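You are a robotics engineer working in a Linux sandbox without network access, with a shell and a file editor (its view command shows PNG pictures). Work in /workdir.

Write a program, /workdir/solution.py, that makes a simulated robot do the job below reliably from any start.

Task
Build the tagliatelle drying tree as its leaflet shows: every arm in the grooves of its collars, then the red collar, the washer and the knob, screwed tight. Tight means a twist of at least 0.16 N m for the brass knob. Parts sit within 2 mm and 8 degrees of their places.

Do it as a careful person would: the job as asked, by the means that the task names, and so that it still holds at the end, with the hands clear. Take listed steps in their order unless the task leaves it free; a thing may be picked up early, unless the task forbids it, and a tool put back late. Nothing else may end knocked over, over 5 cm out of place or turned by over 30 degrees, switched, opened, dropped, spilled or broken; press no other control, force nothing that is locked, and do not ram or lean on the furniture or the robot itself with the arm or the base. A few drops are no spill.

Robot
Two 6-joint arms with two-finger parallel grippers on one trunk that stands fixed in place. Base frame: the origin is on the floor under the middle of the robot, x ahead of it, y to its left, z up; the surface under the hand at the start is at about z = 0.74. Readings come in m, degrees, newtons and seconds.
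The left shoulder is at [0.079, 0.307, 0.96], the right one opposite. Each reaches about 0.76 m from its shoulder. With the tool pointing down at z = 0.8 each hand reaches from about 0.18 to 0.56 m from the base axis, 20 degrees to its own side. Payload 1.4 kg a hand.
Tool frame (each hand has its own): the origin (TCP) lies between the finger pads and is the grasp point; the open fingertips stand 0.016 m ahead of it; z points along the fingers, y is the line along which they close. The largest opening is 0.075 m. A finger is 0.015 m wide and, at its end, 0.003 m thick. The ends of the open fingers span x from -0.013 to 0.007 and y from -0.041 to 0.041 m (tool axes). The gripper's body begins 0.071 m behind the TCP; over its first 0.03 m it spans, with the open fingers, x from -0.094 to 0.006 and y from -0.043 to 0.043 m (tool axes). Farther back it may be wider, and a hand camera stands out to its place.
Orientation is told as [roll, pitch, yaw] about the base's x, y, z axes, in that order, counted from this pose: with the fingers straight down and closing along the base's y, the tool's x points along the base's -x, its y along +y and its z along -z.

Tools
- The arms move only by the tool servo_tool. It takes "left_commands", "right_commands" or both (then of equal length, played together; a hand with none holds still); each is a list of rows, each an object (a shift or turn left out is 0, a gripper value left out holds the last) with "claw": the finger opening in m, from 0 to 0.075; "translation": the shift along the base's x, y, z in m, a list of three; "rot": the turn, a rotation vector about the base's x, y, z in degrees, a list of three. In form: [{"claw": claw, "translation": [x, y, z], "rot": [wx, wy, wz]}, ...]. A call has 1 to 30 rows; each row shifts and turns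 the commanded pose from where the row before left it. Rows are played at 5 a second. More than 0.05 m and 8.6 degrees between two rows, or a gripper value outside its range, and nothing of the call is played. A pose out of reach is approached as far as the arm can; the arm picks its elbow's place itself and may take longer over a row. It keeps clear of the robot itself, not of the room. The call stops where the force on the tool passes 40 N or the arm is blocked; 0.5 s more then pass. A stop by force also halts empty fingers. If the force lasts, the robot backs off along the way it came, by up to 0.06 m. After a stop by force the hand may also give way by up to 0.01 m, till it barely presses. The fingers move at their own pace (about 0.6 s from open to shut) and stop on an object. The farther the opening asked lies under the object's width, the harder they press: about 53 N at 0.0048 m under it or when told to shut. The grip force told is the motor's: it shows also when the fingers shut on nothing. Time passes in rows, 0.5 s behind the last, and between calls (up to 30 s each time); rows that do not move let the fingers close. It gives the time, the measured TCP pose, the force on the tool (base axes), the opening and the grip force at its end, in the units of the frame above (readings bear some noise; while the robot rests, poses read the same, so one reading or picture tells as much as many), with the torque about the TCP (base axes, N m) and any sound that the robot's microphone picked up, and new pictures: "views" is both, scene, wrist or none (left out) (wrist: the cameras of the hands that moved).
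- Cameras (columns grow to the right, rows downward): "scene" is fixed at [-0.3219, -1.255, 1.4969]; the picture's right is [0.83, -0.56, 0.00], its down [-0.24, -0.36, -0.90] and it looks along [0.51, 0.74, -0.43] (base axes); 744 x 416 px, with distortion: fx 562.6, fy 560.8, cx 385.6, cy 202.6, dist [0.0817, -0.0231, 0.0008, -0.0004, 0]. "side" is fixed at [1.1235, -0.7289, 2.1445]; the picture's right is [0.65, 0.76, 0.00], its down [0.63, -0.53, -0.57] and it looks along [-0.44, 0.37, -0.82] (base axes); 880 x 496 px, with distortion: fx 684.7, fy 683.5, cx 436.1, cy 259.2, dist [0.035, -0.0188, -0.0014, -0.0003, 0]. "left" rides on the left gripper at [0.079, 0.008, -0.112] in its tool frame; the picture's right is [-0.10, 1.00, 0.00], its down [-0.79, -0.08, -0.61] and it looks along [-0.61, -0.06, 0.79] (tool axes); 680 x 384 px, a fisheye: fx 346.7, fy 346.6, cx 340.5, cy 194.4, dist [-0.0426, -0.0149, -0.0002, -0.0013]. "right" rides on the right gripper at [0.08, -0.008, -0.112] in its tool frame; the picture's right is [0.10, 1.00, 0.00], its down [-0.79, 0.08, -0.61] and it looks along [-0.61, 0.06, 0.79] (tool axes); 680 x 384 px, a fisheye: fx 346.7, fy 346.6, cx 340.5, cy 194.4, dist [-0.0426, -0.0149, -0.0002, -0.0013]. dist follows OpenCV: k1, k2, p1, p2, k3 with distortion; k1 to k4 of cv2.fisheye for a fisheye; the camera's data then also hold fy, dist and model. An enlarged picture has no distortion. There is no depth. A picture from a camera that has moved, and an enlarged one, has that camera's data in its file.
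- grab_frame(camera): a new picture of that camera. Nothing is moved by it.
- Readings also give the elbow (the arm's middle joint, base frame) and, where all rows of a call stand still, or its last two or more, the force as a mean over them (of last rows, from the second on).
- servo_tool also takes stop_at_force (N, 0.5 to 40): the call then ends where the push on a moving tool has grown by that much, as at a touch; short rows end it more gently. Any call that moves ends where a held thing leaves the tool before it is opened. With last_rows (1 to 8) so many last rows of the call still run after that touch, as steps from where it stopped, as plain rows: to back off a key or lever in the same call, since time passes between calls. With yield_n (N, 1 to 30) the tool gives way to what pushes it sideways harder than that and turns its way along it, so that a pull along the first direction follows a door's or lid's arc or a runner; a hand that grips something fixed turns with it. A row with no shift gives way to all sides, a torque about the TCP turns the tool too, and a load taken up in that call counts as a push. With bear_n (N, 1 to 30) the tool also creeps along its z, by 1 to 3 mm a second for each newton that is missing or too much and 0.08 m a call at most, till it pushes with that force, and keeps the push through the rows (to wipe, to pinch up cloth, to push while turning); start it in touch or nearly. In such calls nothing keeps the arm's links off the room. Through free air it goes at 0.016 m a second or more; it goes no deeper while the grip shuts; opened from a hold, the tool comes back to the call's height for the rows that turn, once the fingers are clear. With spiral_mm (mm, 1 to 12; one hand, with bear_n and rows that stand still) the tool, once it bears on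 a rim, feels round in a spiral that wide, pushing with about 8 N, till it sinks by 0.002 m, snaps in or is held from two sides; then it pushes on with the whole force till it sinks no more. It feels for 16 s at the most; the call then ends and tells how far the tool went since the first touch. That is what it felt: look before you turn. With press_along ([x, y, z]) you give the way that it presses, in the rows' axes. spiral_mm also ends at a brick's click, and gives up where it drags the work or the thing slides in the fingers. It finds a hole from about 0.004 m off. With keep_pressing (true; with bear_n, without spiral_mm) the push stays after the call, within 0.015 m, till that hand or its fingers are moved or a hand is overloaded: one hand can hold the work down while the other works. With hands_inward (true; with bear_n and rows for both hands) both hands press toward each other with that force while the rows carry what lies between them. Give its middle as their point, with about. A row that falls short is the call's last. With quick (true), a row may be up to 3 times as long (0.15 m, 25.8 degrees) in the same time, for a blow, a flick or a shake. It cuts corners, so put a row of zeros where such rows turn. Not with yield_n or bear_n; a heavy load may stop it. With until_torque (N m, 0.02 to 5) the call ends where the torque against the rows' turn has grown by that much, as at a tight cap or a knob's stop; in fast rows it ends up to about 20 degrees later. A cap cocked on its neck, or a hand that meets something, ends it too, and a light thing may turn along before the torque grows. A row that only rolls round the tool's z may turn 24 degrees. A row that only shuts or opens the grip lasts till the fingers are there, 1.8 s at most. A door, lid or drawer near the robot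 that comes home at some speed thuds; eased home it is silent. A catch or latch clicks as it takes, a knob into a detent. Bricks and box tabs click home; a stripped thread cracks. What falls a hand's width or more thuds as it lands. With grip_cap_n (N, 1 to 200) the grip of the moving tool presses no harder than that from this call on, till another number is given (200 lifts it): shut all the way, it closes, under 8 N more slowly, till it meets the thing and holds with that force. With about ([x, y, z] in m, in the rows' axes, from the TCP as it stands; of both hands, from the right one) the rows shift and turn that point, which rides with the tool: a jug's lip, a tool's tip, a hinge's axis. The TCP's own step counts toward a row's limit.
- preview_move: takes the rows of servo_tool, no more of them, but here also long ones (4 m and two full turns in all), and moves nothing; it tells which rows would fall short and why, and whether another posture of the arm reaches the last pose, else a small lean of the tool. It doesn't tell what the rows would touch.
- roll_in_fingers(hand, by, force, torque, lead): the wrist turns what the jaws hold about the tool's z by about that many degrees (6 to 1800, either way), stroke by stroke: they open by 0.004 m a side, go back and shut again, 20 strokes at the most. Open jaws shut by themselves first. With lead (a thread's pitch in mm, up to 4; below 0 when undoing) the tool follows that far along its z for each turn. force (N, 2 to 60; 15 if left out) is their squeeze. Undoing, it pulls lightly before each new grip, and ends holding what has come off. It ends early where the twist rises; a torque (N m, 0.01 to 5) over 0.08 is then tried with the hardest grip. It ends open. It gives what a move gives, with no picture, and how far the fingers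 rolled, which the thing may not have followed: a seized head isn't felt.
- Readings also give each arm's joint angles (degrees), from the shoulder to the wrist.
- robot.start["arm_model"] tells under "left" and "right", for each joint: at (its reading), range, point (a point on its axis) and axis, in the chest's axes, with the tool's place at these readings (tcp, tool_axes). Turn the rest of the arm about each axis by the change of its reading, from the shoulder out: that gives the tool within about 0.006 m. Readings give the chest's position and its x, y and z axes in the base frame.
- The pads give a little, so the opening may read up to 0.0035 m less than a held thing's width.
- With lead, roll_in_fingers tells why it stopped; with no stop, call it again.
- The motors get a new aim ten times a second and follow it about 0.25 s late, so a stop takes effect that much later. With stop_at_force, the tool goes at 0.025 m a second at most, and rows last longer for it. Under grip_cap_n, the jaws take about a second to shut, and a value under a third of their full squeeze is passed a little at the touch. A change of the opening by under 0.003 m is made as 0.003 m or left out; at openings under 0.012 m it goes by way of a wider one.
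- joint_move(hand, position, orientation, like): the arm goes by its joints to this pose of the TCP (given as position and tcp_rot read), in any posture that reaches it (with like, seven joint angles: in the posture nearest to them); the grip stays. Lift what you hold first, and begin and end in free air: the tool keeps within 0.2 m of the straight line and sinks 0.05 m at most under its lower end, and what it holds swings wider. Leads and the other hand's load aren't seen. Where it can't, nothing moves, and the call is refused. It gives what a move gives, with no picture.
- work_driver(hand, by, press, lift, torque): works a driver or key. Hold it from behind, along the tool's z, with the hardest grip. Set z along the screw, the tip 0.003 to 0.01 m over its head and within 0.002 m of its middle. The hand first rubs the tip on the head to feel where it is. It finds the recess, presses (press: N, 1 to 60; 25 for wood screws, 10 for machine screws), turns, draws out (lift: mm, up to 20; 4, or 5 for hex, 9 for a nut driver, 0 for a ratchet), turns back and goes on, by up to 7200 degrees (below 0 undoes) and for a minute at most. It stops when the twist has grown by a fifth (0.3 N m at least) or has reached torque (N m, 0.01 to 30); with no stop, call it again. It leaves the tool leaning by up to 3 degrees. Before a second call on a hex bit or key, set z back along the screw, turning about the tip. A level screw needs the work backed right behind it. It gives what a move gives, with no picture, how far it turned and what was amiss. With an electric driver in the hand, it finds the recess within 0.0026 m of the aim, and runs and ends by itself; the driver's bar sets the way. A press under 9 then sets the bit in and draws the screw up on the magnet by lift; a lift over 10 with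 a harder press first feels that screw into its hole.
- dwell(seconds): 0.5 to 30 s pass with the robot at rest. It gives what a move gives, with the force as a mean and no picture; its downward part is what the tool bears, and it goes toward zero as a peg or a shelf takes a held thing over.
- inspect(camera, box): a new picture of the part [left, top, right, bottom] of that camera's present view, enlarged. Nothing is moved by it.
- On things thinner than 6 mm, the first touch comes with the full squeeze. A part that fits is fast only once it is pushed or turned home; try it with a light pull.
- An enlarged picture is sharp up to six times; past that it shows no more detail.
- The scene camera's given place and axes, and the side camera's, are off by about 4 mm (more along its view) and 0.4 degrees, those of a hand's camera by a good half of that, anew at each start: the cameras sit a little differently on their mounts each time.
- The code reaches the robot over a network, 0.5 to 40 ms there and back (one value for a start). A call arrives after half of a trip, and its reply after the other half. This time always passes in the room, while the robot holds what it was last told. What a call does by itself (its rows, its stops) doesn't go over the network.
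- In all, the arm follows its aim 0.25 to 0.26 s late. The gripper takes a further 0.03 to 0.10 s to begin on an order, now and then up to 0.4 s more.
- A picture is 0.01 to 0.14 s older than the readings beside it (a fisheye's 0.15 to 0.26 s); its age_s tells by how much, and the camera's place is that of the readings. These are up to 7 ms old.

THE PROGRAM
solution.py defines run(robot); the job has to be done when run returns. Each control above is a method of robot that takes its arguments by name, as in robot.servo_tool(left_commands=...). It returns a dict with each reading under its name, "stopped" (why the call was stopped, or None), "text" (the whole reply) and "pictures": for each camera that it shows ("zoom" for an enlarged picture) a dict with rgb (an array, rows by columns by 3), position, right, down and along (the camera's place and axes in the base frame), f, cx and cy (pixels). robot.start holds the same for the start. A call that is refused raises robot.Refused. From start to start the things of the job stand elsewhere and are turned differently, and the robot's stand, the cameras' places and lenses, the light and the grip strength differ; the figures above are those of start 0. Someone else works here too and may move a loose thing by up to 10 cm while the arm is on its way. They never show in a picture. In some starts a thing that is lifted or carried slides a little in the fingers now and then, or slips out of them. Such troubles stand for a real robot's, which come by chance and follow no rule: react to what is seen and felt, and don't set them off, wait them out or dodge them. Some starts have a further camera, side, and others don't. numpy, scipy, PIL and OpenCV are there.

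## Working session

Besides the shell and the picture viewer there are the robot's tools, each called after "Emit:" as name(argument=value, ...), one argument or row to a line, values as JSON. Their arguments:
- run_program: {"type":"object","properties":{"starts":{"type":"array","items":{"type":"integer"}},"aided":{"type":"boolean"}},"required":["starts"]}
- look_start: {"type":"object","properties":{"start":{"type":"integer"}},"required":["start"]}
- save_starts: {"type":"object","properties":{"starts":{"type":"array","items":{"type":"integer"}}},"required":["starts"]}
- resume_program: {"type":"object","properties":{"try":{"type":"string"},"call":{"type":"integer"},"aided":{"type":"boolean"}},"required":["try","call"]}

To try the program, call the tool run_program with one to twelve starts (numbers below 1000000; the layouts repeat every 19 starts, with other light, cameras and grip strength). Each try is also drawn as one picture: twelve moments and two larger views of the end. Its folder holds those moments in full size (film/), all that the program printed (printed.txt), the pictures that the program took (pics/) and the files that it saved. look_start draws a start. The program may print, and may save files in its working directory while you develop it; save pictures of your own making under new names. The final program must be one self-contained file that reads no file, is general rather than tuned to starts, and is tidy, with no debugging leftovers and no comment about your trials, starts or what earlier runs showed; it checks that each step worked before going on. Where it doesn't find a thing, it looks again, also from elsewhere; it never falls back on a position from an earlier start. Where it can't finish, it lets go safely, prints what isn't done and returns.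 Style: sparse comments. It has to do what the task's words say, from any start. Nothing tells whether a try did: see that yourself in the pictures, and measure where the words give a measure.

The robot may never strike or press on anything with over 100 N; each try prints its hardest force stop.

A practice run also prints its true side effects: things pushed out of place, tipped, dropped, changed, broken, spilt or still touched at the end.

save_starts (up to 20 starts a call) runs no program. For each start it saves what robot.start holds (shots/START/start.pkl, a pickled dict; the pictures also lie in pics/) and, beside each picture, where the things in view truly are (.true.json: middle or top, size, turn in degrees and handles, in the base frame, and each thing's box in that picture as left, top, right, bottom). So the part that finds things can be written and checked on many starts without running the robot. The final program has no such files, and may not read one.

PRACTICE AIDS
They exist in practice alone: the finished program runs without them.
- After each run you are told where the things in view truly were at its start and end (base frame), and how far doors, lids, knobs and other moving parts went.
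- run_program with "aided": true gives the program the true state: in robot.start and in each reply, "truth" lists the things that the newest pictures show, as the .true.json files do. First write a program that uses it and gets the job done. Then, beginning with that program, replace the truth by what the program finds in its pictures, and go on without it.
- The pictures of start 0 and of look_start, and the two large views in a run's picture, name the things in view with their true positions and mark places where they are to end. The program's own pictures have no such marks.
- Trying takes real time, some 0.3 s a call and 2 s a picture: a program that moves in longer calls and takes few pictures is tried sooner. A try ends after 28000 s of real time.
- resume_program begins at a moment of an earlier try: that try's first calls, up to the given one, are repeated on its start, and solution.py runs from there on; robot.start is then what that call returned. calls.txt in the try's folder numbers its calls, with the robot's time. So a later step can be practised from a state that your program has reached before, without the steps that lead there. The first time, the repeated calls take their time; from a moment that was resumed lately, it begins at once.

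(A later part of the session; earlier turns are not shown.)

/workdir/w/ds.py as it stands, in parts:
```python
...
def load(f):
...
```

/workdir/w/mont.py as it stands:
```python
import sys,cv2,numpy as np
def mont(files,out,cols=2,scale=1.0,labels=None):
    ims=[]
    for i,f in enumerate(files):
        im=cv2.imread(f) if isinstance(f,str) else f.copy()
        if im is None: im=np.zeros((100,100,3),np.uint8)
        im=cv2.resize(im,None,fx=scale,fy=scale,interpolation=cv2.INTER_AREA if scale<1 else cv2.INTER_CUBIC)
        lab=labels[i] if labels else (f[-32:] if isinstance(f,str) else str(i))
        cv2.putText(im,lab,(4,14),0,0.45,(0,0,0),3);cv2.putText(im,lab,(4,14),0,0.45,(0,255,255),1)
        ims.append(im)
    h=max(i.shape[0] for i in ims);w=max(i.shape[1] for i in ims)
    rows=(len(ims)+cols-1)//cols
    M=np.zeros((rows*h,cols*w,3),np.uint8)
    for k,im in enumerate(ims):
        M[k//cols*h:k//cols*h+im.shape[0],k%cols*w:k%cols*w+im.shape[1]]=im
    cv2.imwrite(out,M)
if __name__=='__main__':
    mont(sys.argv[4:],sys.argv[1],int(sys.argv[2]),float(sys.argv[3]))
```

```bash
cd /workdir; cat src/62_pick.py src/64_stack.py
```

```text
    # ------------------------------------------------------------ picking

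    def best_thing(self, kind, things):
        def cost(thing):
            failures = sum(length(place - thing.place) < 20 * MM for place, _ in self.failed)
            return length(thing.place - self.tree.place) + 0.25 * failures + 4 * max(0.58 - thing.merit, 0)

        return min((thing for thing in things if thing.kind is kind), key=cost, default=None)

    def search(self, kind):
        """A loose part of the kind, from memory or from one lookout after another."""
        first = self.left if kind is ARM else self.right
        for hand, lookout in product((first, first.other), LOOKOUTS):
            thing = self.best_thing(kind, self.things)
            if thing and thing.merit > 0.5:
                return thing
            self.park(hand.other)
            self.go_to_lookout(hand, lookout)
            self.survey(hand)
        return self.best_thing(kind, self.things)

    def fetch(self, kind):
        """Finds a part of the kind and picks it up. Returns the hand that holds it."""
        for _ in range(6):
            old = self.search(kind)
            if old is None:
                break
            hand = self.left if old.place[1] > (-0.12 if kind is ARM else 0.1) else self.right
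            self.park(hand.other)
            views = (hand.standpoint(old.place + UP * height, hand.radial(old.place), lean * DEG, self.obstacles())
                     for height, lean in ((0.16 if kind is ARM else 0.12, 20), (0.17, 10), (0.17, 35)))
            target = next((T for T in views if T is not None), None)
            if target is not None:
                hand.travel(target, self.obstacles(), 0.075)
            self.things.remove(old)
            thing = self.best_thing(kind, [t for t in self.survey(hand) if length(t.place - old.place) < 0.04])
            if thing:
                self.pick(hand, thing)
                return hand
        raise Missing(f"no {kind.name} was found")

    def plan_grasp(self, hand, thing):
        """The tool pose and opening that leave most room and least turning on the rod."""
        tree, kind, place, obstacles = self.tree, thing.kind, thing.place, self.obstacles(thing)
        radial, ahead, tip = hand.radial(place), hand.radial(tree.place), tipping(thing.T)
        headings = radial + np.arange(-90, 91, 10) * DEG
        changes = [(0, 0, 22), (0, 0, 12), (5, 0, 12), (5, 4, 10), (0, 7, 10), (6, 7, 14)]
        if kind is ARM:
            along = radial + wrap(yaw_of(thing.T) - radial)
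            headings, changes = [along, along - np.pi * np.sign(along - radial)], [(0, 0, 18), (0, 0, 10)]
        if kind is WASHER:
            changes = changes[:2]
        options = []
        for heading, lean, (rank, change) in product(headings, (42, 46, 50, 54, 58, 38, 34, 30), enumerate(changes)):
            cost = abs(lean - (33 if kind is WASHER else 42)) / 10 + rank / 2 + abs(heading - radial) / 2
            cost += sum(abs(wrap(heading - tried)) < 15 * DEG for at, tried in self.failed if length(at - place) < 20 * MM)
            if kind in (COLLAR, RED):
                across = wrap(heading - yaw_of(thing.T))
                cost += 4 * max(abs(wrap(tree.wanted() + across - ahead)) - 25 * DEG, 0)
                cost += 3 * (tree.level < 4 and abs(across) < 22 * DEG)
            options.append((cost, heading, lean * DEG, *np.multiply(change, MM)))
        best = (np.inf, None, None)
        for cost, heading, lean, back, up, spare in sorted(options):
            if cost >= best[0]:
                break
            lowest = place[2] + kind.grip[2] - (15 * np.cos(lean) + 6 * np.sin(lean)) * MM
            up = max(up, TABLE + self.floor(place) - 1.5 * MM - lowest)
            if lowest + up > place[2] + max(kind.height - 4 * MM, 0):
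                continue
            tool = tip @ grip_pose(kind, place, heading, lean, back, up)
            on_top = grip_pose(kind, tree.tip + UP * 20 * MM, ahead, lean, back, up)
            if not all(map(hand.reaches, (tool, backed_off(tool), on_top))):
                continue
            q, opening = hand.chain.solve(tool), kind.width + spare
            stages = [(0.03, opening), (0.015, opening), *product([0], np.linspace(opening, kind.width, 4))]
            room = min(hand.clearance(backed_off(tool, 0, rise), obstacles, width, q) for rise, width in stages)
            cost += 600 * max(4 * MM - room, 0) + 1200 * max(1 * MM - room, 0)
            if cost < best[0]:
                best = (cost, tool, opening)
                note = (cost, (heading - radial) / DEG, lean / DEG, back * 1e3, up * 1e3, opening * 1e3, room * 1e3)  # dev
        if best[1] is None:
            self.failed.append((place, radial))
            raise Setback(f"the {kind.name} at {place.round(3)} is out of reach")
        say('grasp', np.array(note))  # dev
        return best[1:]

    def look_closely(self, hand, thing):
        kind = thing.kind
        view = hand.look(apply(thing.T, kind.cloud * 1.5))
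        seen = fit_part(view, kind, thing.T, spread(3, 6 if kind is KNOB else 1, 3, 3))
        snap('close', view, [(kind.shape, seen.T)])  # dev
        say(f'close {seen.support:.2f}', mmdeg(gap(seen.T, thing.T)))  # dev
        if seen.support < 0.45:
            self.things.remove(thing)
            raise Setback(f"the {kind.name} is not where it was")
        return seen.T

    def pick(self, hand, thing):
        kind = thing.kind
        for _ in range(3):
            tool, opening = self.plan_grasp(hand, thing)
            hand.travel(backed_off(tool), self.obstacles(), opening)
            old, T = thing.T, self.look_closely(hand, thing)
            thing.T = pose(old[:3, 3], T[:3, :3])
            twist = wrap(yaw_of(T) - yaw_of(old)) * (kind not in (WASHER, KNOB))
            if abs(twist) < 10 * DEG and length(gap(tipping(thing.T), tipping(old))[3:]) < 5 * DEG:
                break
        tool = upright(T[:3, 3], twist * (kind is ARM)) @ shifted(tool, -old[:3, 3])
        self.failed.append((thing.place, heading_of(tool)))
        hand.move(backed_off(tool, 0, 18 * MM), tool, speed=0.04, rest=2)
        hand.settle(tool, 1.5 * MM, 1.5 * DEG, 2)
        hand.fingers(0, kind.squeeze)
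        say('gripped', hand.opening, mmdeg(gap(hand.tool, tool)))  # dev
        if not hand.holds(kind):
            hand.fingers(opening)
            raise Setback(f"the {kind.name} was not gripped")
        held = inverse(hand.tool) @ T
        held[1, 3] = 0
        hand.load, self.taken = (kind, held), (hand.tool, T)
        self.things.remove(thing)
        hand.move(backed_off(tool, 0, 25 * MM), speed=0.06, rest=2)
        self.feel_load(hand, self.look_at_load(hand))

    def look_at_load(self, hand, *points):
        kind, held = hand.load
        return hand.look(np.vstack([apply(hand.tool @ held, kind.cloud * 1.25), *points]))

    def feel_load(self, hand, view):
        """Measures how the held part sits in the fingers; it may have slid."""
        kind, held = hand.load
        tool = hand.tool
        T, frame = tool @ held, np.kron(np.eye(2), turn(UP * heading_of(tool)))
        L = lever(T[:3, 3] - tool[:3, 3]) @ frame
        seen = Fit(T)
        for slide, side, pitch, good in ((1.5, 0.6, 2, 0.8), (4, 0.7, 7, 0.6), (8, 1.5, 15, 0)):
            sigma = np.r_[slide * MM, side * MM, slide * MM, np.array([2 * side, pitch, side if kind is ARM else 3]) * DEG]
            other = fit_widely(view, kind.shape, T, L @ np.diag(sigma ** 2) @ L.T, good=0.78, tries=int(slide))
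            seen = other if other.support > seen.support + 0.015 else seen
            if seen.support > good:
                break
        snap('load', view, [(kind.shape, seen.T)])  # dev
        say(f'load {seen.support:.2f}', mmdeg(frame.T @ gap(seen.T, T)), f'tilt {tilt_of(seen.T) / DEG:.1f} open {hand.opening:.4f}')  # dev
        if seen.support < 0.35 or not hand.holds(kind):
            snap('lost', view, [(kind.shape, seen.T)])  # dev
            raise Setback(f"the {kind.name} is not in the fingers as it should be")
        hand.load = (kind, inverse(tool) @ seen.T)
        return seen.T

    def put_back(self, hand):
        """Sets the held part down where it was taken from."""
        (kind, held), (first, home) = hand.load, self.taken
        for share in (1, 0.7, 0.4, 0):
            tool = nudged(first, gap(home @ inverse(held), first) * share)
            tool = shifted(tool, UP * (MM + apply(home, kind.cloud)[:, 2].min() - apply(tool @ held, kind.cloud)[:, 2].min()))
            if hand.reaches(tool) and hand.clearance(tool, self.obstacles(), kind.width) > 0:
                break
        hand.travel(backed_off(tool, 10 * MM, 30 * MM), self.obstacles())
        hand.move(backed_off(tool, 0, 12 * MM), tool, speed=0.04, rest=2)
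        self.things.append(Thing(kind, home, 0.6))
        self.let_go(hand, 0, 35 * MM)

    def let_go(self, hand, back=20 * MM, up=20 * MM):
        kind, hand.load = hand.load[0], None
        hand.relax()
        hand.fingers(kind.width + 0.02)
        self.withdraw(hand, back, up)

    def withdraw(self, hand, back, up):
        poses = (backed_off(hand.tool, back + more, up * share) for share in (1, 0.5, 0) for more in (0, 0.015))
        target = next(filter(hand.reaches, poses), None)
        if target is not None:
            hand.move(target, speed=0.08, rest=2)

    # ------------------------------------------------------------ stacking

    def holding(self, hand, place, yaw):
        return upright(place, yaw) @ inverse(hand.load[1])

    def facing_yaw(self, hand, place):
        """The held part's turn when the hand points at a place from the shoulder."""
        return yaw_of(hand.tool @ hand.load[1]) - heading_of(hand.tool) + hand.radial(place)

    def nearest_yaw(self, hand, place, wanted, swing=np.pi):
        """The turn of the held part nearest to the wanted one that the hand can give it at a place."""
        middle = self.facing_yaw(hand, place)
        for away in np.linspace(np.clip(wrap(wanted - middle), -swing, swing), 0, 19):
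            if hand.reaches(self.holding(hand, place, middle + away)):
                return middle + away
        raise Setback(f"the {hand.side} hand cannot reach the rod")

    def hover(self, hand, yaw):
        """Holds the part over the rod's tip, and stands the other hand where it sees both from the side."""
        tip, watcher = self.tree.tip, hand.other
        self.park(watcher)
        hand.travel(self.holding(hand, tip + UP * 20 * MM, yaw), self.obstacles())
        for swing, lean in product((15, 0), (43, 50)):
            heading = watcher.radial(tip) - np.sign(watcher.shoulder[1]) * swing * DEG
            target = watcher.standpoint(tip + UP * 0.11 - flat(heading) * 0.2, heading, lean * DEG, self.obstacles())
            if target is not None:
                return watcher.travel(target, self.obstacles(), 0.075)

    def sight_hole(self, hand):
        """Where the rod's tip and the held part's hole are. The other hand's picture settles depth and height."""
        tree, kind, gripper = self.tree, hand.load[0], gripper_shape(hand.opening)
        view = self.look_at_load(hand, around(tree.tip, 28 * MM, -70 * MM, 0))
        T = self.feel_load(hand, view)
        tip, _ = tree.sight_tip(view, [(kind.shape, T)])
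        snap('tip', view, [(kind.shape, T), (ROD, pose(tip))])  # dev
        side = hand.other.look(around(tree.tip, 45 * MM, -55 * MM, 35 * MM))
        side_tip, shows = tree.sight_tip(side, [(kind.shape, T), (gripper, hand.tool)])
        if not shows:
            raise Setback("the tree is not where it was")
        shift, ray, side_ray = side_tip - tip, unit(tip - view.eye), unit(tip - side.eye)
        cov = spread(0.3, 0.3, 0.3, 1.5) + along(ray, 2.5 * MM)
        fingers = fit(side, gripper, shifted(hand.tool, shift), cov, [(kind.shape, shifted(T, shift))]).T
        shape = ARM_HOLE if kind is ARM else kind.shape
        seen = fit_widely(side, shape, shifted(T, shift), cov, [(gripper, fingers)], tries=3)
        depth, rise, _ = np.linalg.solve(np.c_[ray, UP, side_ray], seen.T[:3, 3] - shift - T[:3, 3])
        snap('side', side, [(shape, seen.T), (ROD, pose(tip + shift)), (gripper, fingers)])  # dev
        say(f'side {seen.support:.2f} {seen.count} depth {depth * 1e3:.2f} rise {rise * 1e3:.2f} hole', (T[:3, 3] - tip + ray * depth + UP * rise) @ turn(UP * heading_of(hand.tool)) * 1e3)  # dev
        return tip - (ray * depth + UP * rise) * (seen.support > 0.55), T[:3, 3]

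    def line_up(self, hand, yaw, aside):
        """Brings the held part's hole over the rod's tip. Returns the shoulder's turn down to the tip."""
        tip, kind, aside = self.tree.tip, hand.load[0], flat(heading_of(hand.tool)) * aside
        q = hand.path([self.holding(hand, tip + aside - UP * 2 * MM, yaw)])[0]
        hand.follow(np.linspace(hand.joints, q - [0, 2.0 * DEG, 0, 0, 0, 0], 7)[1:], rest=3)
        for _ in range(5):
            tip, _ = self.sight_hole(hand)
            step = hand.offset(hand.load[1][:3, 3], tip + aside)
            off = np.abs(step) * [0, 0, 0, 1, 1, 0] > (0.25 if kind in (COLLAR, RED) else 0.16) * DEG
            if not off.any():
                break
            hand.nudge(step, off)
        return step[1]

    def thread(self, hand):
        """Lowers the held part onto the rod by the shoulder alone, which keeps its line."""
        tree = self.tree
        yaw = self.nearest_yaw(hand, tree.tip + UP * 20 * MM, tree.wanted(), 20 * DEG * (hand.load[0] is not WASHER))
        self.hover(hand, yaw)
        for aside in ASIDES:
            for angle in (self.line_up(hand, yaw, aside) + 0.9 * DEG, 0.7 * DEG):
                hand.lower_shoulder(angle)
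                tip, hole = self.sight_hole(hand)
                if hole[2] < tip[2] - 3 * MM and length((hole - tip)[:2]) < 7 * MM:
                    tree.newest = hand.tool @ hand.load[1]
                    return self.park(hand.other)
            hand.lower_shoulder(-2.4 * DEG)
        raise Setback(f"the {hand.load[0].name} did not go onto the rod")

    def glide(self, hand, *stations, speed=0.05):
        """Takes the held part along and round the rod, through pairs of height and yaw."""
        T = hand.tool @ hand.load[1]
        now, poses = np.array([T[2, 3], stations[0][1] - wrap(stations[0][1] - yaw_of(T), 2 * np.pi)]), []
        for station in np.array(stations):
            count = int(length((station - now) * [1, 0.1]) / (0.2 * speed)) + 1
            poses += [self.holding(hand, [*self.tree.place[:2], z], yaw) for z, yaw in np.linspace(now, station, count + 1)[1:]]
            now = station
        hand.follow(hand.path(poses), rest=2, free=False)
        self.tree.newest = upright(self.tree.seat, yaw_of(hand.tool @ hand.load[1]))
        say('glide', mmdeg(gap(hand.tool @ hand.load[1], poses[-1] @ hand.load[1])), hand.force)  # dev

    def least_lean(self):
        """The lean at which the rod misses the gripper's body while a collar is held at its seat."""
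        above = ROD_TIP - self.tree.height(self.tree.level) - COLLAR.grip[2]
        return min(np.arccos(min(63 * MM / above, 1)), 57 * DEG) if above > 0 else 0

    def lean_back(self, hand, angle):
        """Pivots the fingers on a collar that the rod holds upright."""
        kind, start, T = hand.load[0], hand.tool, hand.tool @ hand.load[1]
        middle = pose(apply(T, [0, 0, 14 * MM]))
        pivoted = lambda angle: middle @ pose(axes=turn(-start[:3, 1] * angle)) @ inverse(middle) @ start
        path = hand.path(map(pivoted, [*np.linspace(0, angle + 3 * DEG, 8)[1:], angle + 3 * DEG, angle]))
        hand.fingers(0, 5)
        hand.follow(path, rest=2, free=False)
        hand.fingers(0, kind.squeeze)
        hand.load = (kind, inverse(hand.tool) @ T)
        self.feel_load(hand, self.look_at_load(hand))

    def lower(self, hand):
        """Turns the held part toward its groove, rocks it into the groove if it gets there, and lets go."""
        tree, kind = self.tree, hand.load[0]
        seat, wanted = tree.seat, tree.wanted()
        for _ in range(2):
            short = self.least_lean() - np.arccos(-hand.load[1][2, 2])
            if kind is COLLAR and short > DEG:
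                self.glide(hand, (tree.tip[2] - 70 * MM, yaw_of(hand.tool @ hand.load[1])))
                self.lean_back(hand, short + 2.5 * DEG)
        now = yaw_of(hand.tool @ hand.load[1])
        if kind is WASHER:
            self.glide(hand, (seat[2] + 5 * MM, now), speed=0.025)
            return self.let_go(hand)
        pause = seat + UP * 9 * MM
        yaw = self.nearest_yaw(hand, pause, wanted)
        self.glide(hand, (pause[2], yaw - wrap(yaw - now, 2 * np.pi)), (pause[2], yaw))
        view = self.look_at_load(hand, around(seat, 40 * MM, -60 * MM, 0))
        trunk = tree.sight(view, [(kind.shape, self.feel_load(hand, view))])
        bottom = seat[2] + np.clip(apply(trunk.T, seat - tree.place)[2] - seat[2], -3 * MM, 3 * MM)
        say('bottom', (bottom - seat[2]) * 1e3, f'{trunk.support:.2f} short {wrap(yaw - wanted) / DEG:.1f}')  # dev
        if abs(wrap(yaw - wanted)) < 2 * DEG:
            turns = [yaw + angle * DEG for angle in (0, 3, -3, 1.5, 0)]
            turns = [a for a in turns if hand.reaches(self.holding(hand, seat, a))] or [yaw]
            self.glide(hand, *[(bottom - 3.5 * MM, a) for a in turns], speed=0.02)
        else:
            self.glide(hand, (bottom + GROOVE_DEPTH - 1.5 * MM, yaw), speed=0.02)
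        self.let_go(hand)

    def take_on_rod(self):
        """Grips the newest part again with the hand that can turn it farthest toward its groove."""
        tree, options = self.tree, []
        kind, place, twist = STEPS[tree.level], tree.newest[:3, 3], wrap(tree.wanted() - yaw_of(tree.newest))
        leans = [max(lean * DEG, self.least_lean() * (kind is COLLAR)) for lean in (45, 55, 62)]
        for hand, lean in product(self.hands, leans):
            radial = hand.radial(place)
            heading = radial + (wrap(yaw_of(tree.newest) - radial) if kind is ARM else np.clip(-twist / 2, -0.6, 0.6))
            tools = [grip_pose(kind, place + UP * 9 * MM, heading + angle, lean) for angle in np.linspace(0, twist, 10)]
            roomy = lambda T: hand.clearance(shifted(T, -UP * 9 * MM), self.obstacles_below(), kind.width + 0.02) > 3 * MM
            good = np.cumprod([hand.reaches(T) and roomy(T) for T in tools]).sum()
            if good and hand.reaches(backed_off(tools[0], 25 * MM, 10 * MM)):
                left_over = abs(twist) * (10 - good) / 9
                options.append((left_over + 0.01 * (abs(wrap(heading + twist - radial)) + 2 * lean), heading, lean, hand))
        if not options:
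            raise Setback(f"the {kind.name} cannot be reached on the rod")
        _, heading, lean, hand = min(options, key=lambda option: option[0])
        say('regrip', hand.side, heading / DEG, lean / DEG, twist / DEG, _ / DEG)  # dev
        self.park(hand.other)
        self.grip_on_rod(hand, kind, heading, lean)
        return hand

    def obstacles_below(self):
        cloud = self.tree.cloud()
        return cloud[cloud[:, 2] < self.tree.seat[2] - 2 * MM]

    def grip_on_rod(self, hand, kind, heading, lean):
        tree, T = self.tree, self.tree.newest
        tool = grip_pose(kind, T[:3, 3], heading, lean)
        hand.travel(backed_off(tool, 25 * MM, 19 * MM), self.obstacles(), kind.width + 0.02)
        view = hand.look(around(T[:3, 3], 60 * MM, -60 * MM, 35 * MM))
        shift = apply(tree.sight(view, [(kind.shape, T)]).T, T[:3, 3] - tree.place) - T[:3, 3]
        hand.move(backed_off(shifted(tool, shift), 0, 8 * MM), shifted(tool, shift), speed=0.04, rest=2)
        hand.fingers(0, kind.squeeze)
        say('regripped', shift * 1e3, hand.opening, mmdeg(gap(hand.tool, shifted(tool, shift))))  # dev
        hand.load = (kind, inverse(hand.tool) @ shifted(T, shift))
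        if not hand.holds(kind):
            raise Setback(f"the {kind.name} was not gripped on the rod")

    def watch_top(self, hand):
        """A picture of the tree's top from the side of its highest arm."""
        tree = self.tree
        poses = [T for kind, T in [*tree.parts(), (STEPS[tree.level], tree.newest)] if kind is ARM and T is not None]
        radial = hand.radial(tree.place)
        hidden = lambda heading: max(40 * DEG - abs(wrap(heading - yaw_of(poses[-1]))), 0) if poses else 0
        headings = radial + np.arange(-45, 46, 15) * DEG
        for heading in sorted(headings, key=lambda heading: hidden(heading) + 0.2 * abs(heading - heading_of(hand.tool))):
            target = hand.standpoint(tree.seat + (UP * 50 - flat(heading) * 45) * MM, heading, 45 * DEG, tree.cloud())
            if target is not None:
                hand.travel(target, self.obstacles(), 0.075)
                break
        return hand.look(around(tree.seat, 0.09 if STEPS[tree.level] is ARM else 0.06, -0.07, 0.04))

    def check_top(self, hand):
        return self.sight_top(self.watch_top(hand)) and STEPS[self.tree.level] is not KNOB

    def sight_top(self, view):
        """Looks for the next part on the rod and notes its pose. Returns whether it sits in its place."""
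        tree, kind = self.tree, STEPS[self.tree.level]
        guess = upright(tree.seat + UP * 7 * MM * (kind is KNOB), tree.wanted()) if tree.newest is None else tree.newest
        rise = guess[2, 3] - tree.seat[2] if kind is KNOB else 1.5 * MM
        trunk = tree.sight(view, [(kind.shape, guess)])
        if trunk.support < 0.4:
            raise Setback("the tree is not where it was")
        guess = trunk.T @ upright(UP * (tree.height(tree.level) + rise), yaw_of(guess))
        others, cov = tree.shapes(trunk.T), spread(0.5, 0.7, 2.5, 2)
        seen = fit_part(view, kind, guess, cov, others)
        above = (inverse(trunk.T) @ seen.T)[2, 3] - tree.height(tree.level)
        off = wrap(yaw_of(seen.T) - tree.wanted()) * (kind is not WASHER)
        snap('top', view, [(kind.shape, seen.T), (PLAIN_FOOT, trunk.T)])  # dev
        say(f'top {seen.support:.2f} trunk {trunk.support:.2f} above {above * 1e3:.2f} yaw {wrap(yaw_of(seen.T)) / DEG:.1f} off {off / DEG:.1f}', mmdeg(gap(seen.T, guess)), true_top(tree))  # dev
        crept = (apply(trunk.T, tree.seat - tree.place) - tree.seat) * [1, 1, 0]
        if length(crept) > 2.5 * MM:
            tree.place = tree.place + 0.7 * crept
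        tree.newest = upright(tree.seat + UP * max(above, 0), yaw_of(seen.T)) if seen.support > 0.55 else None
        return tree.newest is not None and above < 1.5 * MM and abs(off) < 4.5 * DEG

    def add_part(self):
        tree, kind = self.tree, STEPS[self.tree.level]
        if tree.yaw is None:
            self.find_groove(self.left)
        if tree.newest is None:
            hand = self.fetch(kind)
            checkpoint(self, f'picked{tree.level}')  # dev
            self.thread(hand)
        else:
            hand = self.take_on_rod()
        self.lower(hand)
        if self.check_top(hand):
            tree.accept()
            self.failed = []
```

```bash
cd /workdir; cat src/66_knob.py src/68_end.py; cat w/dev.py w/x3.py
```

```text
    # ------------------------------------------------------------ the knob

    def start_knob(self, hand):
        """Sets the held knob on the rod's tip and gives it a first turn."""
        tree, top = self.tree, self.tree.tip + UP * 20 * MM
        middle = self.facing_yaw(hand, top)
        first, last = self.nearest_yaw(hand, top, middle + 45 * DEG), self.nearest_yaw(hand, tree.tip, middle - 65 * DEG)
        for aside in ASIDES:
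            self.hover(hand, first)
            hand.lower_shoulder(self.line_up(hand, first, aside) + 0.7 * DEG)
            self.park(hand.other)
            height = (hand.tool @ hand.load[1])[2, 3] - 3 * MM
            self.glide(hand, (height, first), (height, last))
            view = self.look_at_load(hand, around(tree.tip, 28 * MM, -70 * MM, 0))
            T = self.feel_load(hand, view)
            offset = T[:3, 3] - tree.sight_tip(view, [(KNOB.shape, T)])[0]
            say('knob started', offset * 1e3, truth('knob'))  # dev
            if offset[2] < -3 * MM and length(offset[:2]) < 6 * MM:
                tree.newest = pose(tree.tip + UP * offset[2])
                return self.let_go(hand)
            self.glide(hand, (height + 3 * MM, first), (top[2], first))
            tree.newest = None
        raise Setback("the knob did not take the thread")

    def swing_range(self, hand, other_tool):
        """The widest run of headings, clockwise, through which the hand can turn the knob."""
        tree, obstacles = self.tree, apply(other_tool, HAND_CLOUD)
        headings = hand.radial(tree.place) + np.arange(56, -57, -4) * DEG
        fits = lambda T: hand.reaches(T) and hand.clearance(T, obstacles, 0.06) > 20 * MM
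        good = [all(fits(knob_grip(place, heading)) for place in (tree.seat, tree.tip)) for heading in headings]
        runs = [[heading for _, heading in run] for ok, run in groupby(zip(good, headings), lambda pair: pair[0]) if ok]
        return max(runs, key=len, default=[])

    def brace_poses(self, hand):
        """Poses in which shut fingers stand against the leading side of a top arm, each with the way there."""
        tree, options = self.tree, []
        arms = [T for kind, T in tree.parts() if kind is ARM]
        for rank, end, swing, lean in product((0, 1), (0, np.pi), (0, -20, -40, 20), (42, 52, 62)):
            T = arms[-1 - rank]
            out = tree.yaw + TWIST * (len(arms) - 1 - rank) + end
            place, way = T[:3, 3] + flat(out) * 112 * MM + UP * 6 * MM, flat(out + np.pi / 2)
            heading = hand.radial(place) + swing * DEG
            near = abs(wrap(out - hand.other.radial(tree.place) - np.pi, 2 * np.pi))
            cost = 3 * max(110 * DEG - near, 0) + rank + abs(wrap(heading - out)) / 2 + (swing / 60 + lean / 30)
            options.append((cost, pose(place, tool_axes(heading, lean * DEG)), way, apply(upright(T[:3, 3], out), ARM.cloud)))
        for cost, T, way, arm in sorted(options, key=lambda option: option[0]):
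            poses = [shifted(T, -way * back * MM) for back in range(12, 40)]
            T = next((T for T in poses if hand.clearance(T, arm, 0) > 0), T)
            before = shifted(T, -way * 14 * MM)
            if all(map(hand.reaches, (T, backed_off(before, 10 * MM, 35 * MM)))) and hand.clearance(before, tree.cloud(), 0) > 5 * MM:
                say('brace', cost, (T[:3, 3] - tree.place) * 1e3, heading_of(T) / DEG, np.arccos(-T[2, 2]) / DEG)  # dev
                yield T, before

    def brace(self, hand):
        """Keeps the arms from being dragged round by the knob. Returns the pose to retreat to."""
        for T, before in self.brace_poses(hand):
            if len(self.swing_range(hand.other, T)) > 9:
                hand.travel(backed_off(before, 10 * MM, 35 * MM), self.obstacles(), 0)
                hand.move(before, T, speed=0.04, rest=2)
                hand.settle(T, MM, 2 * DEG, 2)
                return before
        raise Setback("the arms cannot be braced")

    def swing(self, hand, heading):
        """Takes the open fingers round the knob in an arch that keeps them off the red collar."""
        start, place = heading_of(hand.tool), self.tree.newest[:3, 3]
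        shares = np.linspace(0, 1, int(abs(heading - start) / (7 * DEG)) + 3)[1:]
        hand.follow(hand.path(knob_grip(place + UP * 6 * MM * np.sin(np.pi * share), start + (heading - start) * share)
                              for share in shares), rest=2)

    def knob_gap(self, hand):
        """How far the knob still has to go down."""
        tree = self.tree
        self.sight_top(hand.look(around(tree.seat, 45 * MM, -60 * MM, 40 * MM)))
        if tree.newest is None:
            raise Setback("the knob is not on the rod")
        return tree.newest[2, 3] - tree.seat[2]

    def stroke(self, hand, headings, idle):
        """Grips and turns the knob, with one halt for each torque in idle, which a loose knob would read as.

        Returns the readings and whether they tell of a tight knob. The grip slips before the thread can strip.
        """
        hand.fingers(0, 42)
        if not hand.holds(KNOB):
            raise Setback("the knob was not gripped on the rod")
        torques, tight = [], False
        for part in np.array_split(headings[1:], len(idle)):
            hand.follow(hand.path(knob_grip(self.tree.newest[:3, 3], heading) for heading in part), rest=2, free=False)
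            torques.append(hand.torque)
            twist = np.subtract(torques, idle[:len(torques)])
            tight = np.maximum(twist - 0.12, 0).sum() > 0.25
            if tight:
                break
        say('stroke', np.array(torques), twist[-1].round(2), mmdeg(gap(hand.tool, knob_grip(self.tree.newest[:3, 3], part[-1]))), knob_truth())  # dev
        hand.relax()
        hand.fingers(0.06)
        self.tree.newest = shifted(self.tree.newest, UP * PITCH * (part[-1] - headings[0]) / (2 * np.pi))
        self.swing(hand, headings[0])
        return torques, tight

    def run_down(self, hand):
        """Spins the knob down to just over the washer. Returns the torque that this reads as."""
        tree, torques = self.tree, []
        self.park(hand.other)
        headings = self.swing_range(hand, hand.other.tool)[::2]
        if len(headings) < 5:
            raise Setback("the knob cannot be reached on the rod")
        grip = knob_grip(tree.newest[:3, 3], headings[0])
        hand.travel(backed_off(grip, 20 * MM, 25 * MM), self.obstacles(), 0.06)
        hand.move(backed_off(grip, 0, 8 * MM), grip, speed=0.04, rest=2)
        advance = PITCH * (headings[0] - headings[-1]) / (2 * np.pi)
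        for _ in range(10):
            way = self.knob_gap(hand) - 1.3 * MM
            if way < 0:
                return np.median(torques or 0.15)
            for _ in range(int(np.clip(way / advance, 1, 2 * MM / advance))):
                torques += self.stroke(hand, headings, [np.inf])[0]
        raise Setback("the knob does not run down")

    def tighten(self, hand, idle):
        before = self.brace(hand.other)
        headings = self.swing_range(hand, hand.other.tool)
        self.swing(hand, headings[0])
        readings = [np.full(len(headings) - 1, idle)]
        for _ in range(20):
            torques, tight = self.stroke(hand, headings, np.median(readings[-5:], 0))
            if tight:
                break
            readings.append(torques)
        if not tight or self.knob_gap(hand) > 1.3 * MM:
            raise Setback("the knob did not come tight")
        self.tree.accept()
        hand.other.move(before, backed_off(before, 10 * MM, 35 * MM), speed=0.05, rest=2)
        self.withdraw(hand, 20 * MM, 35 * MM)

    def add_knob(self):
        if self.tree.newest is None:
            self.start_knob(self.fetch(KNOB))
            checkpoint(self, 'started')  # dev
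        self.tighten(self.right, self.run_down(self.right))

    # ------------------------------------------------------------ when a step fails

    def free(self, hand):
        """Takes a hand out of whatever it was doing, and empties it."""
        hand.play([STILL])
        if hand.load and (self.tree.newest is not None or not hand.holds(hand.load[0])):
            self.unsure = True
            self.let_go(hand)
        elif hand.load:
            self.withdraw(hand, 0, 40 * MM)
            hand.regain_aim()
            self.put_back(hand)
        elif hand.opening < 0.07 or hand.adrift:
            if hand.opening > 5 * MM:
                hand.relax()
                hand.fingers(min(max(hand.opening, 0.03) + 0.015, 0.075))
            self.withdraw(hand, 25 * MM, 40 * MM)
        hand.regain_aim()

    def recover(self):
        """Frees the hands and finds out anew where the tree is and what is on the rod."""
        for hand in self.hands:
            self.free(hand)
        if self.tree is not None and self.tree.level < len(STEPS):
            self.park(self.left)
            self.check_tree(self.right)
            if self.unsure and self.check_top(self.right):
                self.tree.accept()
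            self.unsure = False

    def persist(self, step, done=None, patience=4):
        trouble = None
        while patience > 0:
            patience -= 1
            try:
                if trouble:
                    self.recover()
                    if done is not None and done():
                        return
                trouble = None
                step()
                checkpoint(self, step.__name__ + str(self.tree.level))  # dev
                if done is None or done():
                    return
            except Setback as setback:
                say('SETBACK', setback)  # dev
                trouble = setback
                patience -= 6 * isinstance(setback, Missing)
        raise trouble or Setback("it would not go into its place")

    def stand_clear(self):
        for step, hand in product((self.free, self.park), self.hands):
            with suppress(Setback):
                if self.tree is not None:
                    step(hand)

    def build(self):
        self.persist(self.ready_right_hand)
        self.persist(self.ready_left_hand)
        self.stack()

    def stack(self):
        while (level := self.tree.level) < len(STEPS):
            self.persist(self.add_knob if STEPS[level] is KNOB else self.add_part, lambda: self.tree.level > level, 14)


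def run(robot):
    job = Job(robot)
    try:
        job.build()
    except Setback as setback:
        missing = STEPS[job.tree.level if job.tree else 0:]
        print(f"Not finished: {setback}. Not yet in place: {', '.join(kind.name for kind in missing)}.")
    else:
        print("The tree is built and its knob is tight.")
    finally:
        job.stand_clear()
import pickle,time,os,traceback
np.set_printoptions(precision=2,suppress=True,linewidth=200)
class Spy:
    def __init__(s,robot): s.r=robot;s.start=robot.start;s.Refused=robot.Refused;s.n=0;s.last=robot.start;s.truth=robot.start.get('truth');s.log=[]
    def __getattr__(s,name):
        f=getattr(s.r,name)
        def g(**k):
            r=f(**k);s.n+=1
            if 'left_position' in r: s.last=r
            if r.get('truth'): s.truth=r['truth']
            s.log.append((s.n,name,k,{a:b for a,b in r.items() if a not in('pictures',)}))
            if r.get('stopped'): say('  [stop',r['stopped'],']')
            for line in r['text'].split('\n'):
                if 'sound' in line or 'hear' in line or 'micro' in line: say('  [',line,']')
            return r
        return g
def draw(view,items,crop=None,size=680,others=()):
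    im=view.rgb[:,:,::-1].copy(); pts=[]
    for shape,T in items: pts.append(view.contour(shape,T,others,500)[0])
    for p,col in zip(pts,[(255,255,0),(0,255,255),(255,0,255),(0,255,0)]*9):
        for x in p: cv2.circle(im,(int(x[0]*16),int(x[1]*16)),11,col,-1,cv2.LINE_AA,4)
    return im
SPY=[None];TREE=[]
def snap(name,view,items,others=()):
    os.makedirs('dbg',exist_ok=True);cv2.imwrite(f'dbg/{SPY[0].n:04d}_{name}.jpg',draw(view,items,others=others))
    os.makedirs('views',exist_ok=True);pickle.dump(dict(jpg=cv2.imencode('.jpg',view.rgb,[cv2.IMWRITE_JPEG_QUALITY,97,cv2.IMWRITE_JPEG_SAMPLING_FACTOR,cv2.IMWRITE_JPEG_SAMPLING_FACTOR_444])[1],focal=view.focal,centre=view.centre,camera=view.camera,tool=view.blockers[0][1],opening=view.opening,poses=[T for _,T in items],truth=SPY[0].truth,tree=TREE and dict(TREE[-1].__dict__)),open(f'views/{SPY[0].n:04d}_{name}.pkl','wb'))
def say(*a):
    with open('log.txt','a') as f: print(SPY[0].n,f"{SPY[0].last['time_s']:.0f}s",*a,file=f)
def mmdeg(g): return np.r_[g[:3]*1e3,np.degrees(g[3:])].round(2)
def truth(name=None):
    return [(t['name'].split()[0],t['centre'],t['foot_top_z'][0],t['yaw'],t['tilt']) for t in SPY[0].truth or [] if name is None or name in t['name']]
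def checkpoint(job,name):
    def strip(h):
        x={k:v for k,v in h.__dict__.items() if k not in('chain','lens','robot','other')};x['chain']=h.chain.__dict__;x['lens']={k:v for k,v in h.lens.items() if k!='rgb'}
        x['load']=h.load and (h.load[0].name,h.load[1]);return x
    d=dict(job.__dict__);d['left'],d['right']=strip(job.left),strip(job.right);d['tree']=job.tree.__dict__;del d['hands']
    d['things']=[(t.kind.name,t.T,t.merit) for t in job.things]
    pickle.dump((SPY[0].n,d),open(f'cp_{SPY[0].n}.pkl','wb'));say('checkpoint',name)
def restore(robot,path):
    n,d=pickle.load(open(path,'rb'));SPY[0].n=n;K={k.name:k for k in STEPS+[TRAY]}
    job=Job.__new__(Job);job.__dict__.update(d)
    for s in('left','right'):
        h=Hand.__new__(Hand);h.__dict__.update(d[s]);h.chain=Chain.__new__(Chain);h.chain.__dict__.update(d[s]['chain']);h.robot=robot
        h.load=h.load and (K[h.load[0]],h.load[1]);setattr(job,s,h)
    job.hands=job.left,job.right;job.left.other,job.right.other=job.right,job.left
    job.tree=Tree.__new__(Tree);job.tree.__dict__.update(d['tree']);TREE.append(job.tree)
    job.things=[Thing(K[k],T,m) for k,T,m in d['things']]
    return job
def true_top(tree):
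    t=[t for t in truth() if t[2]>.8 and t[0]!='marble'];f=truth('marble')
    if not t or not f: return ''
    t=max(t,key=lambda t:t[2]);return f"| TRUE {t[0]} above {(t[2]-tree.seat[2])*1e3:.0f} off ideal {wrap((t[3]-15*(t[0]=='grooved')-f[0][3]-30*(tree.level//2))*DEG)/DEG:.0f} tilt {t[4]}"
def knob_truth():
    t=[t for t in SPY[0].truth or [] if 'knob' in t['name']];f=truth('marble');r=truth('red')
    return (t and (t[0]['foot_top_z'][0],t[0]['yaw']),f and (f[0][1][:2],f[0][3]),r and r[0][3])
_run=run
def guarded(robot,f):
    robot=SPY[0]=Spy(robot)
    try: f(robot)
    except Exception: say(traceback.format_exc());print(traceback.format_exc()[-600:])
    finally: pickle.dump([(n,a,k,{x:y for x,y in r.items() if x!='text' or r.get('stopped')}) for n,a,k,r in robot.log],open('log.pkl','wb'))
def run(robot): guarded(robot,_run)
```

```bash
cd /workdir; sed -n 1,22p runs/034_start19/log.txt | cut -c1-260; echo ...; sed -n 415,450p runs/034_start19/log.txt | cut -c1-260; echo; sed -n 340,375p runs/034_start33/log.txt | cut -c1-260; ls runs/034_start19 | head -20
```

```text
19 30s calibrated right [ 504.85 -123.3 ] [0.6  0.61 0.39 0.92 0.39 1.2  1.05 1.09 0.91] 
   fingers [0.15 0.2  0.07] [ 1.83 -2.94 -1.78] wrist [-1.81  0.63  0.66] tool [-0.23 -0.07  0.12]
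21 34s survey t0.71 c0.69 c0.66 c0.69 c0.57 c0.63 r0.75 w0.42 k0.81
21 34s foot to [ 0.46 -0.11  0.74] from [ 0.5  -0.12  0.74]
23 44s tree 0.87 [-0.32 -0.76  0.13] [('marble', [0.503, -0.122, 0.876], 0.74, 166.0, 0)]
25 48s   [stop stopped in row 1 (right hand): the force on the tool passed its limit at 40 N (the readings are from after the stop); the commanded pose is now the measured one ]
25 48s SETBACK the right hand fell short: stopped in row 1 (right hand): the force on the tool passed its limit at 40 N (the readings are from after the stop); the commanded pose is now the measured one
34 68s check tree 0.86 [-0.26 -0.33 -0.86] [('marble', [0.502, -0.122, 0.877], 0.74, 166.0, 0)]
53 97s calibrated right [ 504.8  -123.17] [0.8  2.47 2.24 0.63 1.54 1.42 0.77 3.2  3.88] 
   fingers [0.04 0.2  0.07] [0.11 0.07 0.07] wrist [-2.05  0.61  0.81] tool [-0.46  0.01  0.17]
55 101s survey t0.66 c0.68 c0.65 c0.69 c0.61 c0.62 r0.76 w0.41 k0.81
55 101s foot to [ 0.46 -0.1   0.74] from [ 0.5  -0.12  0.74]
57 112s tree 0.84 [-0.72 -1.36  0.53] [('marble', [0.502, -0.122, 0.877], 0.74, 166.0, 0)]
60 118s drag [ 22.85 -17.18   4.34   0.11  -1.76  -2.44] [11.3 -0.8 -5.2] 0.0367
61 120s drag [  1.63 -13.56   3.76  -0.17  -2.15  -6.  ] [10.2 -3.7 -6.1] 0.0362
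65 124s tree 0.90 [-3.7  -0.36  0.25] [('marble', [0.458, -0.121, 0.877], 0.74, 159.0, 0)]
65 124s checkpoint ready_right_hand0
84 160s calibrated left [ 455.58 -128.2 ] [1.57 0.66 0.34 1.39 0.95 5.31 1.14 0.9  7.23] 
   fingers [0.13 0.11 0.09] [ 2.12  1.78 -0.57] wrist [ 1.56 -2.35  6.63] tool [-0.31  0.01  0.06]
84 160s left sees [-3.57 -6.65  0.  ]
87 169s check tree 0.82 [ 2.38 -0.41  0.39] [('marble', [0.458, -0.121, 0.877], 0.74, 159.0, 0)]
87 169s checkpoint ready_left_hand0
...
565 1181s side 0.89 62 depth -0.06 rise 0.04 hole [-1.73 -0.14 12.35]
567 1184s load 0.81 [-0.28  0.03  0.12  0.13  0.06  0.05] tilt 0.1 open 0.0213
567 1184s   rod 0.66 0.73 [ 2.99 -1.12 -1.36] [-1.27 -0.59 -0.86]
568 1184s   rod 0.76 0.00 [ 0.76 -0.6  -0.58] [0. 0. 0.]
568 1184s side 0.91 58 depth -1.94 rise -1.92 hole [-0.02 -0.16 -3.61]
570 1189s glide [ 1.2   0.27  0.87  0.14 -0.3   0.24] [7.6 1.4 4. ]
575 1195s top 0.99 trunk 0.72 above -0.54 yaw 51.2 off -0.0 [ 0.03 -0.22 -2.04 -0.02 -0.04 -0.01] | TRUE wide above -1 off ideal -23 tilt 0
575 1195s checkpoint add_part13
577 1201s survey t0.69 k0.83
577 1201s grasp [  0.44 -50.    42.     0.     0.    56.     7.48]
579 1205s close 0.16 [ 4.28  3.13 -3.36 19.96  3.42  0.12]
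579 1205s SETBACK the knob is not where it was
586 1217s check tree 0.70 [ 1.72 -0.85  0.2 ] [('marble', [0.458, -0.121, 0.876], 0.74, 159.0, 0)]
586 1217s turn 0.75 0.75 0.3
588 1222s survey t0.73 k0.77
590 1226s survey t0.77 k0.83
590 1226s grasp [  0.09 -10.    42.     0.     0.    56.     7.54]
592 1232s close 0.84 [-1.9   1.46  2.14  1.07  3.35 -0.31]
594 1236s gripped 0.0328 [ 0.28  0.36 -0.15  0.24 -0.41 -0.03]
596 1238s load 0.89 [ 3.86 -0.03 -0.27  0.25  0.01 -0.83] tilt 1.7 open 0.0328
601 1256s load 0.84 [ 0.7   0.04 -3.69  0.57 -0.63 -0.17] tilt 0.6 open 0.0325
601 1256s   rod 0.64 0.74 [ 2.23  0.44 -0.56] [-0.64 -0.01  0.  ]
602 1256s   rod 0.65 0.89 [ 0.38 -0.34 -0.65] [-0.36 -0.15  0.02]
602 1256s side 0.89 190 depth 0.31 rise -0.05 hole [-3.42  1.97  2.21]
604 1261s load 0.84 [ 0.23  0.05 -0.11  0.09 -0.06  0.  ] tilt 1.1 open 0.0325
604 1261s   rod 0.61 0.79 [ 2.61  0.17 -0.94] [-0.58 -0.1   0.  ]
605 1261s   rod 0.67 0.90 [ 0.07 -0.16 -0.36] [-0.35 -0.16 -0.  ]
605 1261s side 0.88 190 depth -0.03 rise -0.27 hole [-1.98  1.5   2.78]
607 1265s load 0.84 [ 0.15 -0.05  0.01 -0.15 -0.17  0.14] tilt 1.3 open 0.0325
607 1265s   rod 0.61 0.78 [ 2.39  0.48 -0.86] [-0.5  -0.12  0.  ]
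608 1265s   rod 0.67 0.90 [ 0.38 -0.62 -0.48] [-0.33 -0.13  0.  ]
608 1265s side 0.88 192 depth -0.24 rise -0.28 hole [-1.97  0.92  2.9 ]
610 1270s load 0.84 [ 0.16 -0.01 -0.06  0.04 -0.05  0.06] tilt 1.5 open 0.0325
610 1270s   rod 0.62 0.79 [ 2.41  0.1  -0.82] [-0.55 -0.07  0.  ]
611 1270s   rod 0.67 0.90 [ 0.61 -0.68 -0.48] [-0.36 -0.22  0.06]
611 1270s side 0.88 191 depth -0.56 rise -0.37 hole [-1.21  0.93  3.29]

473 989s   rod 0.75 0.89 [ 0.07 -0.51 -0.87] [-0.1   0.18  0.77]
474 989s   rod 0.72 0.90 [-1.65  0.54 -1.18] [-0.03 -0.77  0.66]
474 989s side 0.89 65 depth 0.22 rise 0.11 hole [-1.58  0.4   8.83]
476 991s load 0.91 [-0.3  -0.08  0.21 -2.16 -8.81 -0.14] tilt 8.7 open 0.0213
476 991s   rod 0.78 0.88 [-0.12  0.38 -2.69] [-0.47 -0.1   0.  ]
477 991s   rod 0.72 0.00 [-1.29  0.14 -1.35] [0. 0. 0.]
477 991s side 0.91 65 depth -0.11 rise -0.89 hole [-0.92  0.23 -1.37]
479 994s load 0.81 [ 0.18 -0.03 -0.08 -0.18 -0.1   0.05] tilt 8.4 open 0.0213
479 994s   rod 0.78 0.66 [-0.99  0.79 -1.03] [0.4  0.45 0.61]
480 994s   rod 0.73 0.00 [-1.35  0.28 -1.49] [0. 0. 0.]
480 994s side 0.93 64 depth 0.44 rise 0.82 hole [-0.48  0.27 -6.4 ]
481 997s SETBACK the right hand cannot reach [0.48 0.01 1.01]
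488 1006s check tree 0.69 [-1.1  -0.11  0.46] [('marble', [0.481, 0.014, 0.876], 0.74, -97.0, 0)]
488 1006s turn 0.71 0.71 -0.0
490 1010s top 0.99 trunk 0.76 above -0.34 yaw 26.2 off -0.0 [-0.14  0.15 -1.84 -0.01 -0.23 -0.  ] | TRUE wide above -1 off ideal 22 tilt 0
492 1017s survey t0.65 k0.75
492 1017s grasp [ 0.35 40.   42.    0.    0.   56.    4.16]
494 1021s close 0.80 [  1.44  -1.27   2.31   2.56 -23.93  -0.97]
494 1021s grasp [ 0.61 70.   42.    0.    0.   56.    4.03]
496 1025s close 0.83 [ 0.83 -1.72  2.25 -0.26  0.53  0.73]
500 1031s gripped 0.0326 [-1.5   0.23  0.07  0.03  0.01  0.2 ]
502 1033s load 0.89 [ 0.51  0.21  0.49 -0.38  0.87 -2.45] tilt 13.3 open 0.0326
507 1051s load 0.85 [ 0.4  -0.06 -0.11 -0.   -0.25 -2.12] tilt 0.5 open 0.0326
507 1051s   rod 0.69 0.75 [-1.03  1.22  0.03] [-0.64 -0.09  0.15]
508 1051s   rod 0.68 0.84 [-1.42 -0.38 -2.1 ] [ 0.26 -0.97  0.88]
508 1051s side 0.86 157 depth 0.74 rise -0.84 hole [-2.97 -1.13  4.45]
510 1055s load 0.86 [ 0.16 -0.01 -0.04  0.05 -0.08  0.12] tilt 0.6 open 0.0326
510 1055s   rod 0.66 0.79 [-0.59  0.61 -0.85] [-0.43  0.47  0.79]
511 1055s   rod 0.69 0.86 [-1.47  0.12 -1.67] [ 0.16 -0.86  0.77]
511 1055s side 0.83 164 depth 1.01 rise 0.23 hole [-2.18  2.19  6.46]
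513 1059s load 0.87 [-0.02 -0.05 -0.06  0.04  0.03 -0.01] tilt 0.8 open 0.0326
513 1059s   rod 0.70 0.77 [-0.89  0.94 -0.65] [-0.53 -0.14  0.13]
514 1059s   rod 0.69 0.83 [-1.27 -0.08 -1.88] [ 0.11 -0.91  0.76]
514 1059s side 0.86 159 depth 0.42 rise -0.86 hole [-3.42  3.27  3.37]
516 1064s load 0.87 [ 0.16  0.01 -0.04 -0.09 -0.1   0.15] tilt 0.8 open 0.0326
516 1064s   rod 0.70 0.75 [-1.06  1.15 -0.48] [-0.59 -0.18  0.03]
calls.txt
cp_103.pkl
cp_129.pkl
cp_138.pkl
cp_172.pkl
cp_181.pkl
cp_204.pkl
cp_214.pkl
cp_245.pkl
cp_255.pkl
cp_284.pkl
cp_297.pkl
cp_306.pkl
cp_326.pkl
cp_337.pkl
cp_367.pkl
cp_380.pkl
cp_389.pkl
cp_409.pkl
cp_420.pkl
```

```bash
cd /workdir; sed -n 15,32p runs/034_start19/calls.txt | cut -c1-260; ls runs/034_start19/dbg | head -20
```

```text
15 23.3 s inspect
16 25.9 s servo_tool
17 26.0 s inspect
18 29.6 s servo_tool
19 29.6 s inspect
20 33.5 s servo_tool
21 33.5 s inspect
22 44.2 s servo_tool
23 44.2 s inspect
24 46.8 s servo_tool
25 47.8 s servo_tool
26 49.0 s servo_tool
27 49.7 s servo_tool
28 50.7 s servo_tool
29 51.4 s servo_tool
30 53.1 s servo_tool
31 58.1 s servo_tool
32 60.3 s servo_tool
0005_cal.jpg
0007_cal.jpg
0009_cal.jpg
0011_cal.jpg
0013_cal.jpg
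0015_cal.jpg
0017_cal.jpg
0019_cal.jpg
0021_survey.jpg
0023_tree.jpg
0034_checktree.jpg
0039_cal.jpg
0041_cal.jpg
0043_cal.jpg
0045_cal.jpg
0047_cal.jpg
0049_cal.jpg
0051_cal.jpg
0053_cal.jpg
0055_survey.jpg
```

```bash
cd /workdir; python3 - <<'E'
import pickle,numpy as np
L=pickle.load(open('runs/034_start19/log.pkl','rb'))
for n,a,k,r in L:
    if n in (22,24,25,26,27,28,58,59,60,61,62):
        print(n,a,{x:y for x,y in k.items() if 'commands' not in x},r['right_position'],r['right_tcp_rot'],r['right_force'],r['right_moment'],r['right_opening'],r['right_grasp_force'],r.get('stopped'))
        if n in(24,25): print([ (t['name'],t['centre']) for t in r.get('truth') or []][:3])
E
python3 w/mont.py /tmp/m.jpg 2 1 runs/034_start19/dbg/0023_tree.jpg runs/034_start19/dbg/0057_tree.jpg runs/034_start19/dbg/0579_close.jpg runs/034_start19/dbg/0577_survey.jpg
```

```text
22 servo_tool {} [0.4501, -0.1228, 0.8103] [-0.6, -54.5, 3.3] [-4.8, -1.5, 1.9] [-0.04, 0.08, -0.05] 0.075 0.0 None
24 servo_tool {} [0.5022, -0.1228, 0.7865] [-0.4, -55.1, 2.7] [-4.5, -1.3, 2.8] [-0.01, 0.07, -0.08] 0.075 0.1 None
[('marble tree foot', [0.503, -0.122, 0.876]), ('drying arm', [0.433, 0.272, 0.761]), ('drying arm', [0.434, 0.224, 0.761])]
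25 servo_tool {'grip_cap_n': 200} [0.5044, -0.122, 0.789] [-0.2, -55.9, 2.6] [-3.1, -0.6, 1.0] [0.24, -0.94, 0.1] 0.0367 52.5 stopped in row 1 (right hand): the force on the tool passed its limit at 40 N (the readings are from after the stop); the commanded pose is now the measured one
[('marble tree foot', [0.503, -0.122, 0.877]), ('drying arm', [0.433, 0.272, 0.761]), ('drying arm', [0.434, 0.224, 0.761])]
26 servo_tool {} [0.5042, -0.1217, 0.7889] [-0.3, -55.9, 2.7] [0.7, 0.0, 0.0] [0.0, 0.03, -0.02] 0.037 1.9 None
27 servo_tool {} [0.5042, -0.1217, 0.7889] [-0.3, -55.9, 2.7] [1.3, 0.7, 0.0] [-0.06, 0.02, -0.05] 0.037 1.6 None
28 servo_tool {} [0.5042, -0.1217, 0.7889] [-0.3, -55.9, 2.7] [0.6, 0.0, 0.1] [-0.04, -0.03, -0.04] 0.037 2.5 None
58 servo_tool {} [0.5018, -0.1233, 0.786] [-0.4, -55.1, 2.8] [-4.1, -0.7, 3.2] [-0.04, 0.08, -0.06] 0.075 0.1 None
59 servo_tool {'grip_cap_n': 200} [0.5039, -0.1223, 0.7882] [-0.6, -55.8, 3.2] [-5.8, -0.4, 4.4] [0.1, -0.3, -0.01] 0.0367 53.5 None
60 servo_tool {} [0.4791, -0.1199, 0.7891] [-0.6, -56.6, 0.6] [11.3, -0.8, -5.2] [0.08, 0.77, 0.13] 0.0367 52.8 None
61 servo_tool {} [0.4577, -0.1164, 0.7884] [-1.3, -56.9, -2.4] [10.2, -3.7, -6.1] [0.56, 0.23, 0.06] 0.0362 50.5 None
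62 servo_tool {} [0.459, -0.119, 0.7884] [-1.6, -57.1, -2.8] [1.4, 1.0, -1.7] [-0.16, 0.01, -0.2] 0.0362 50.2 None
```

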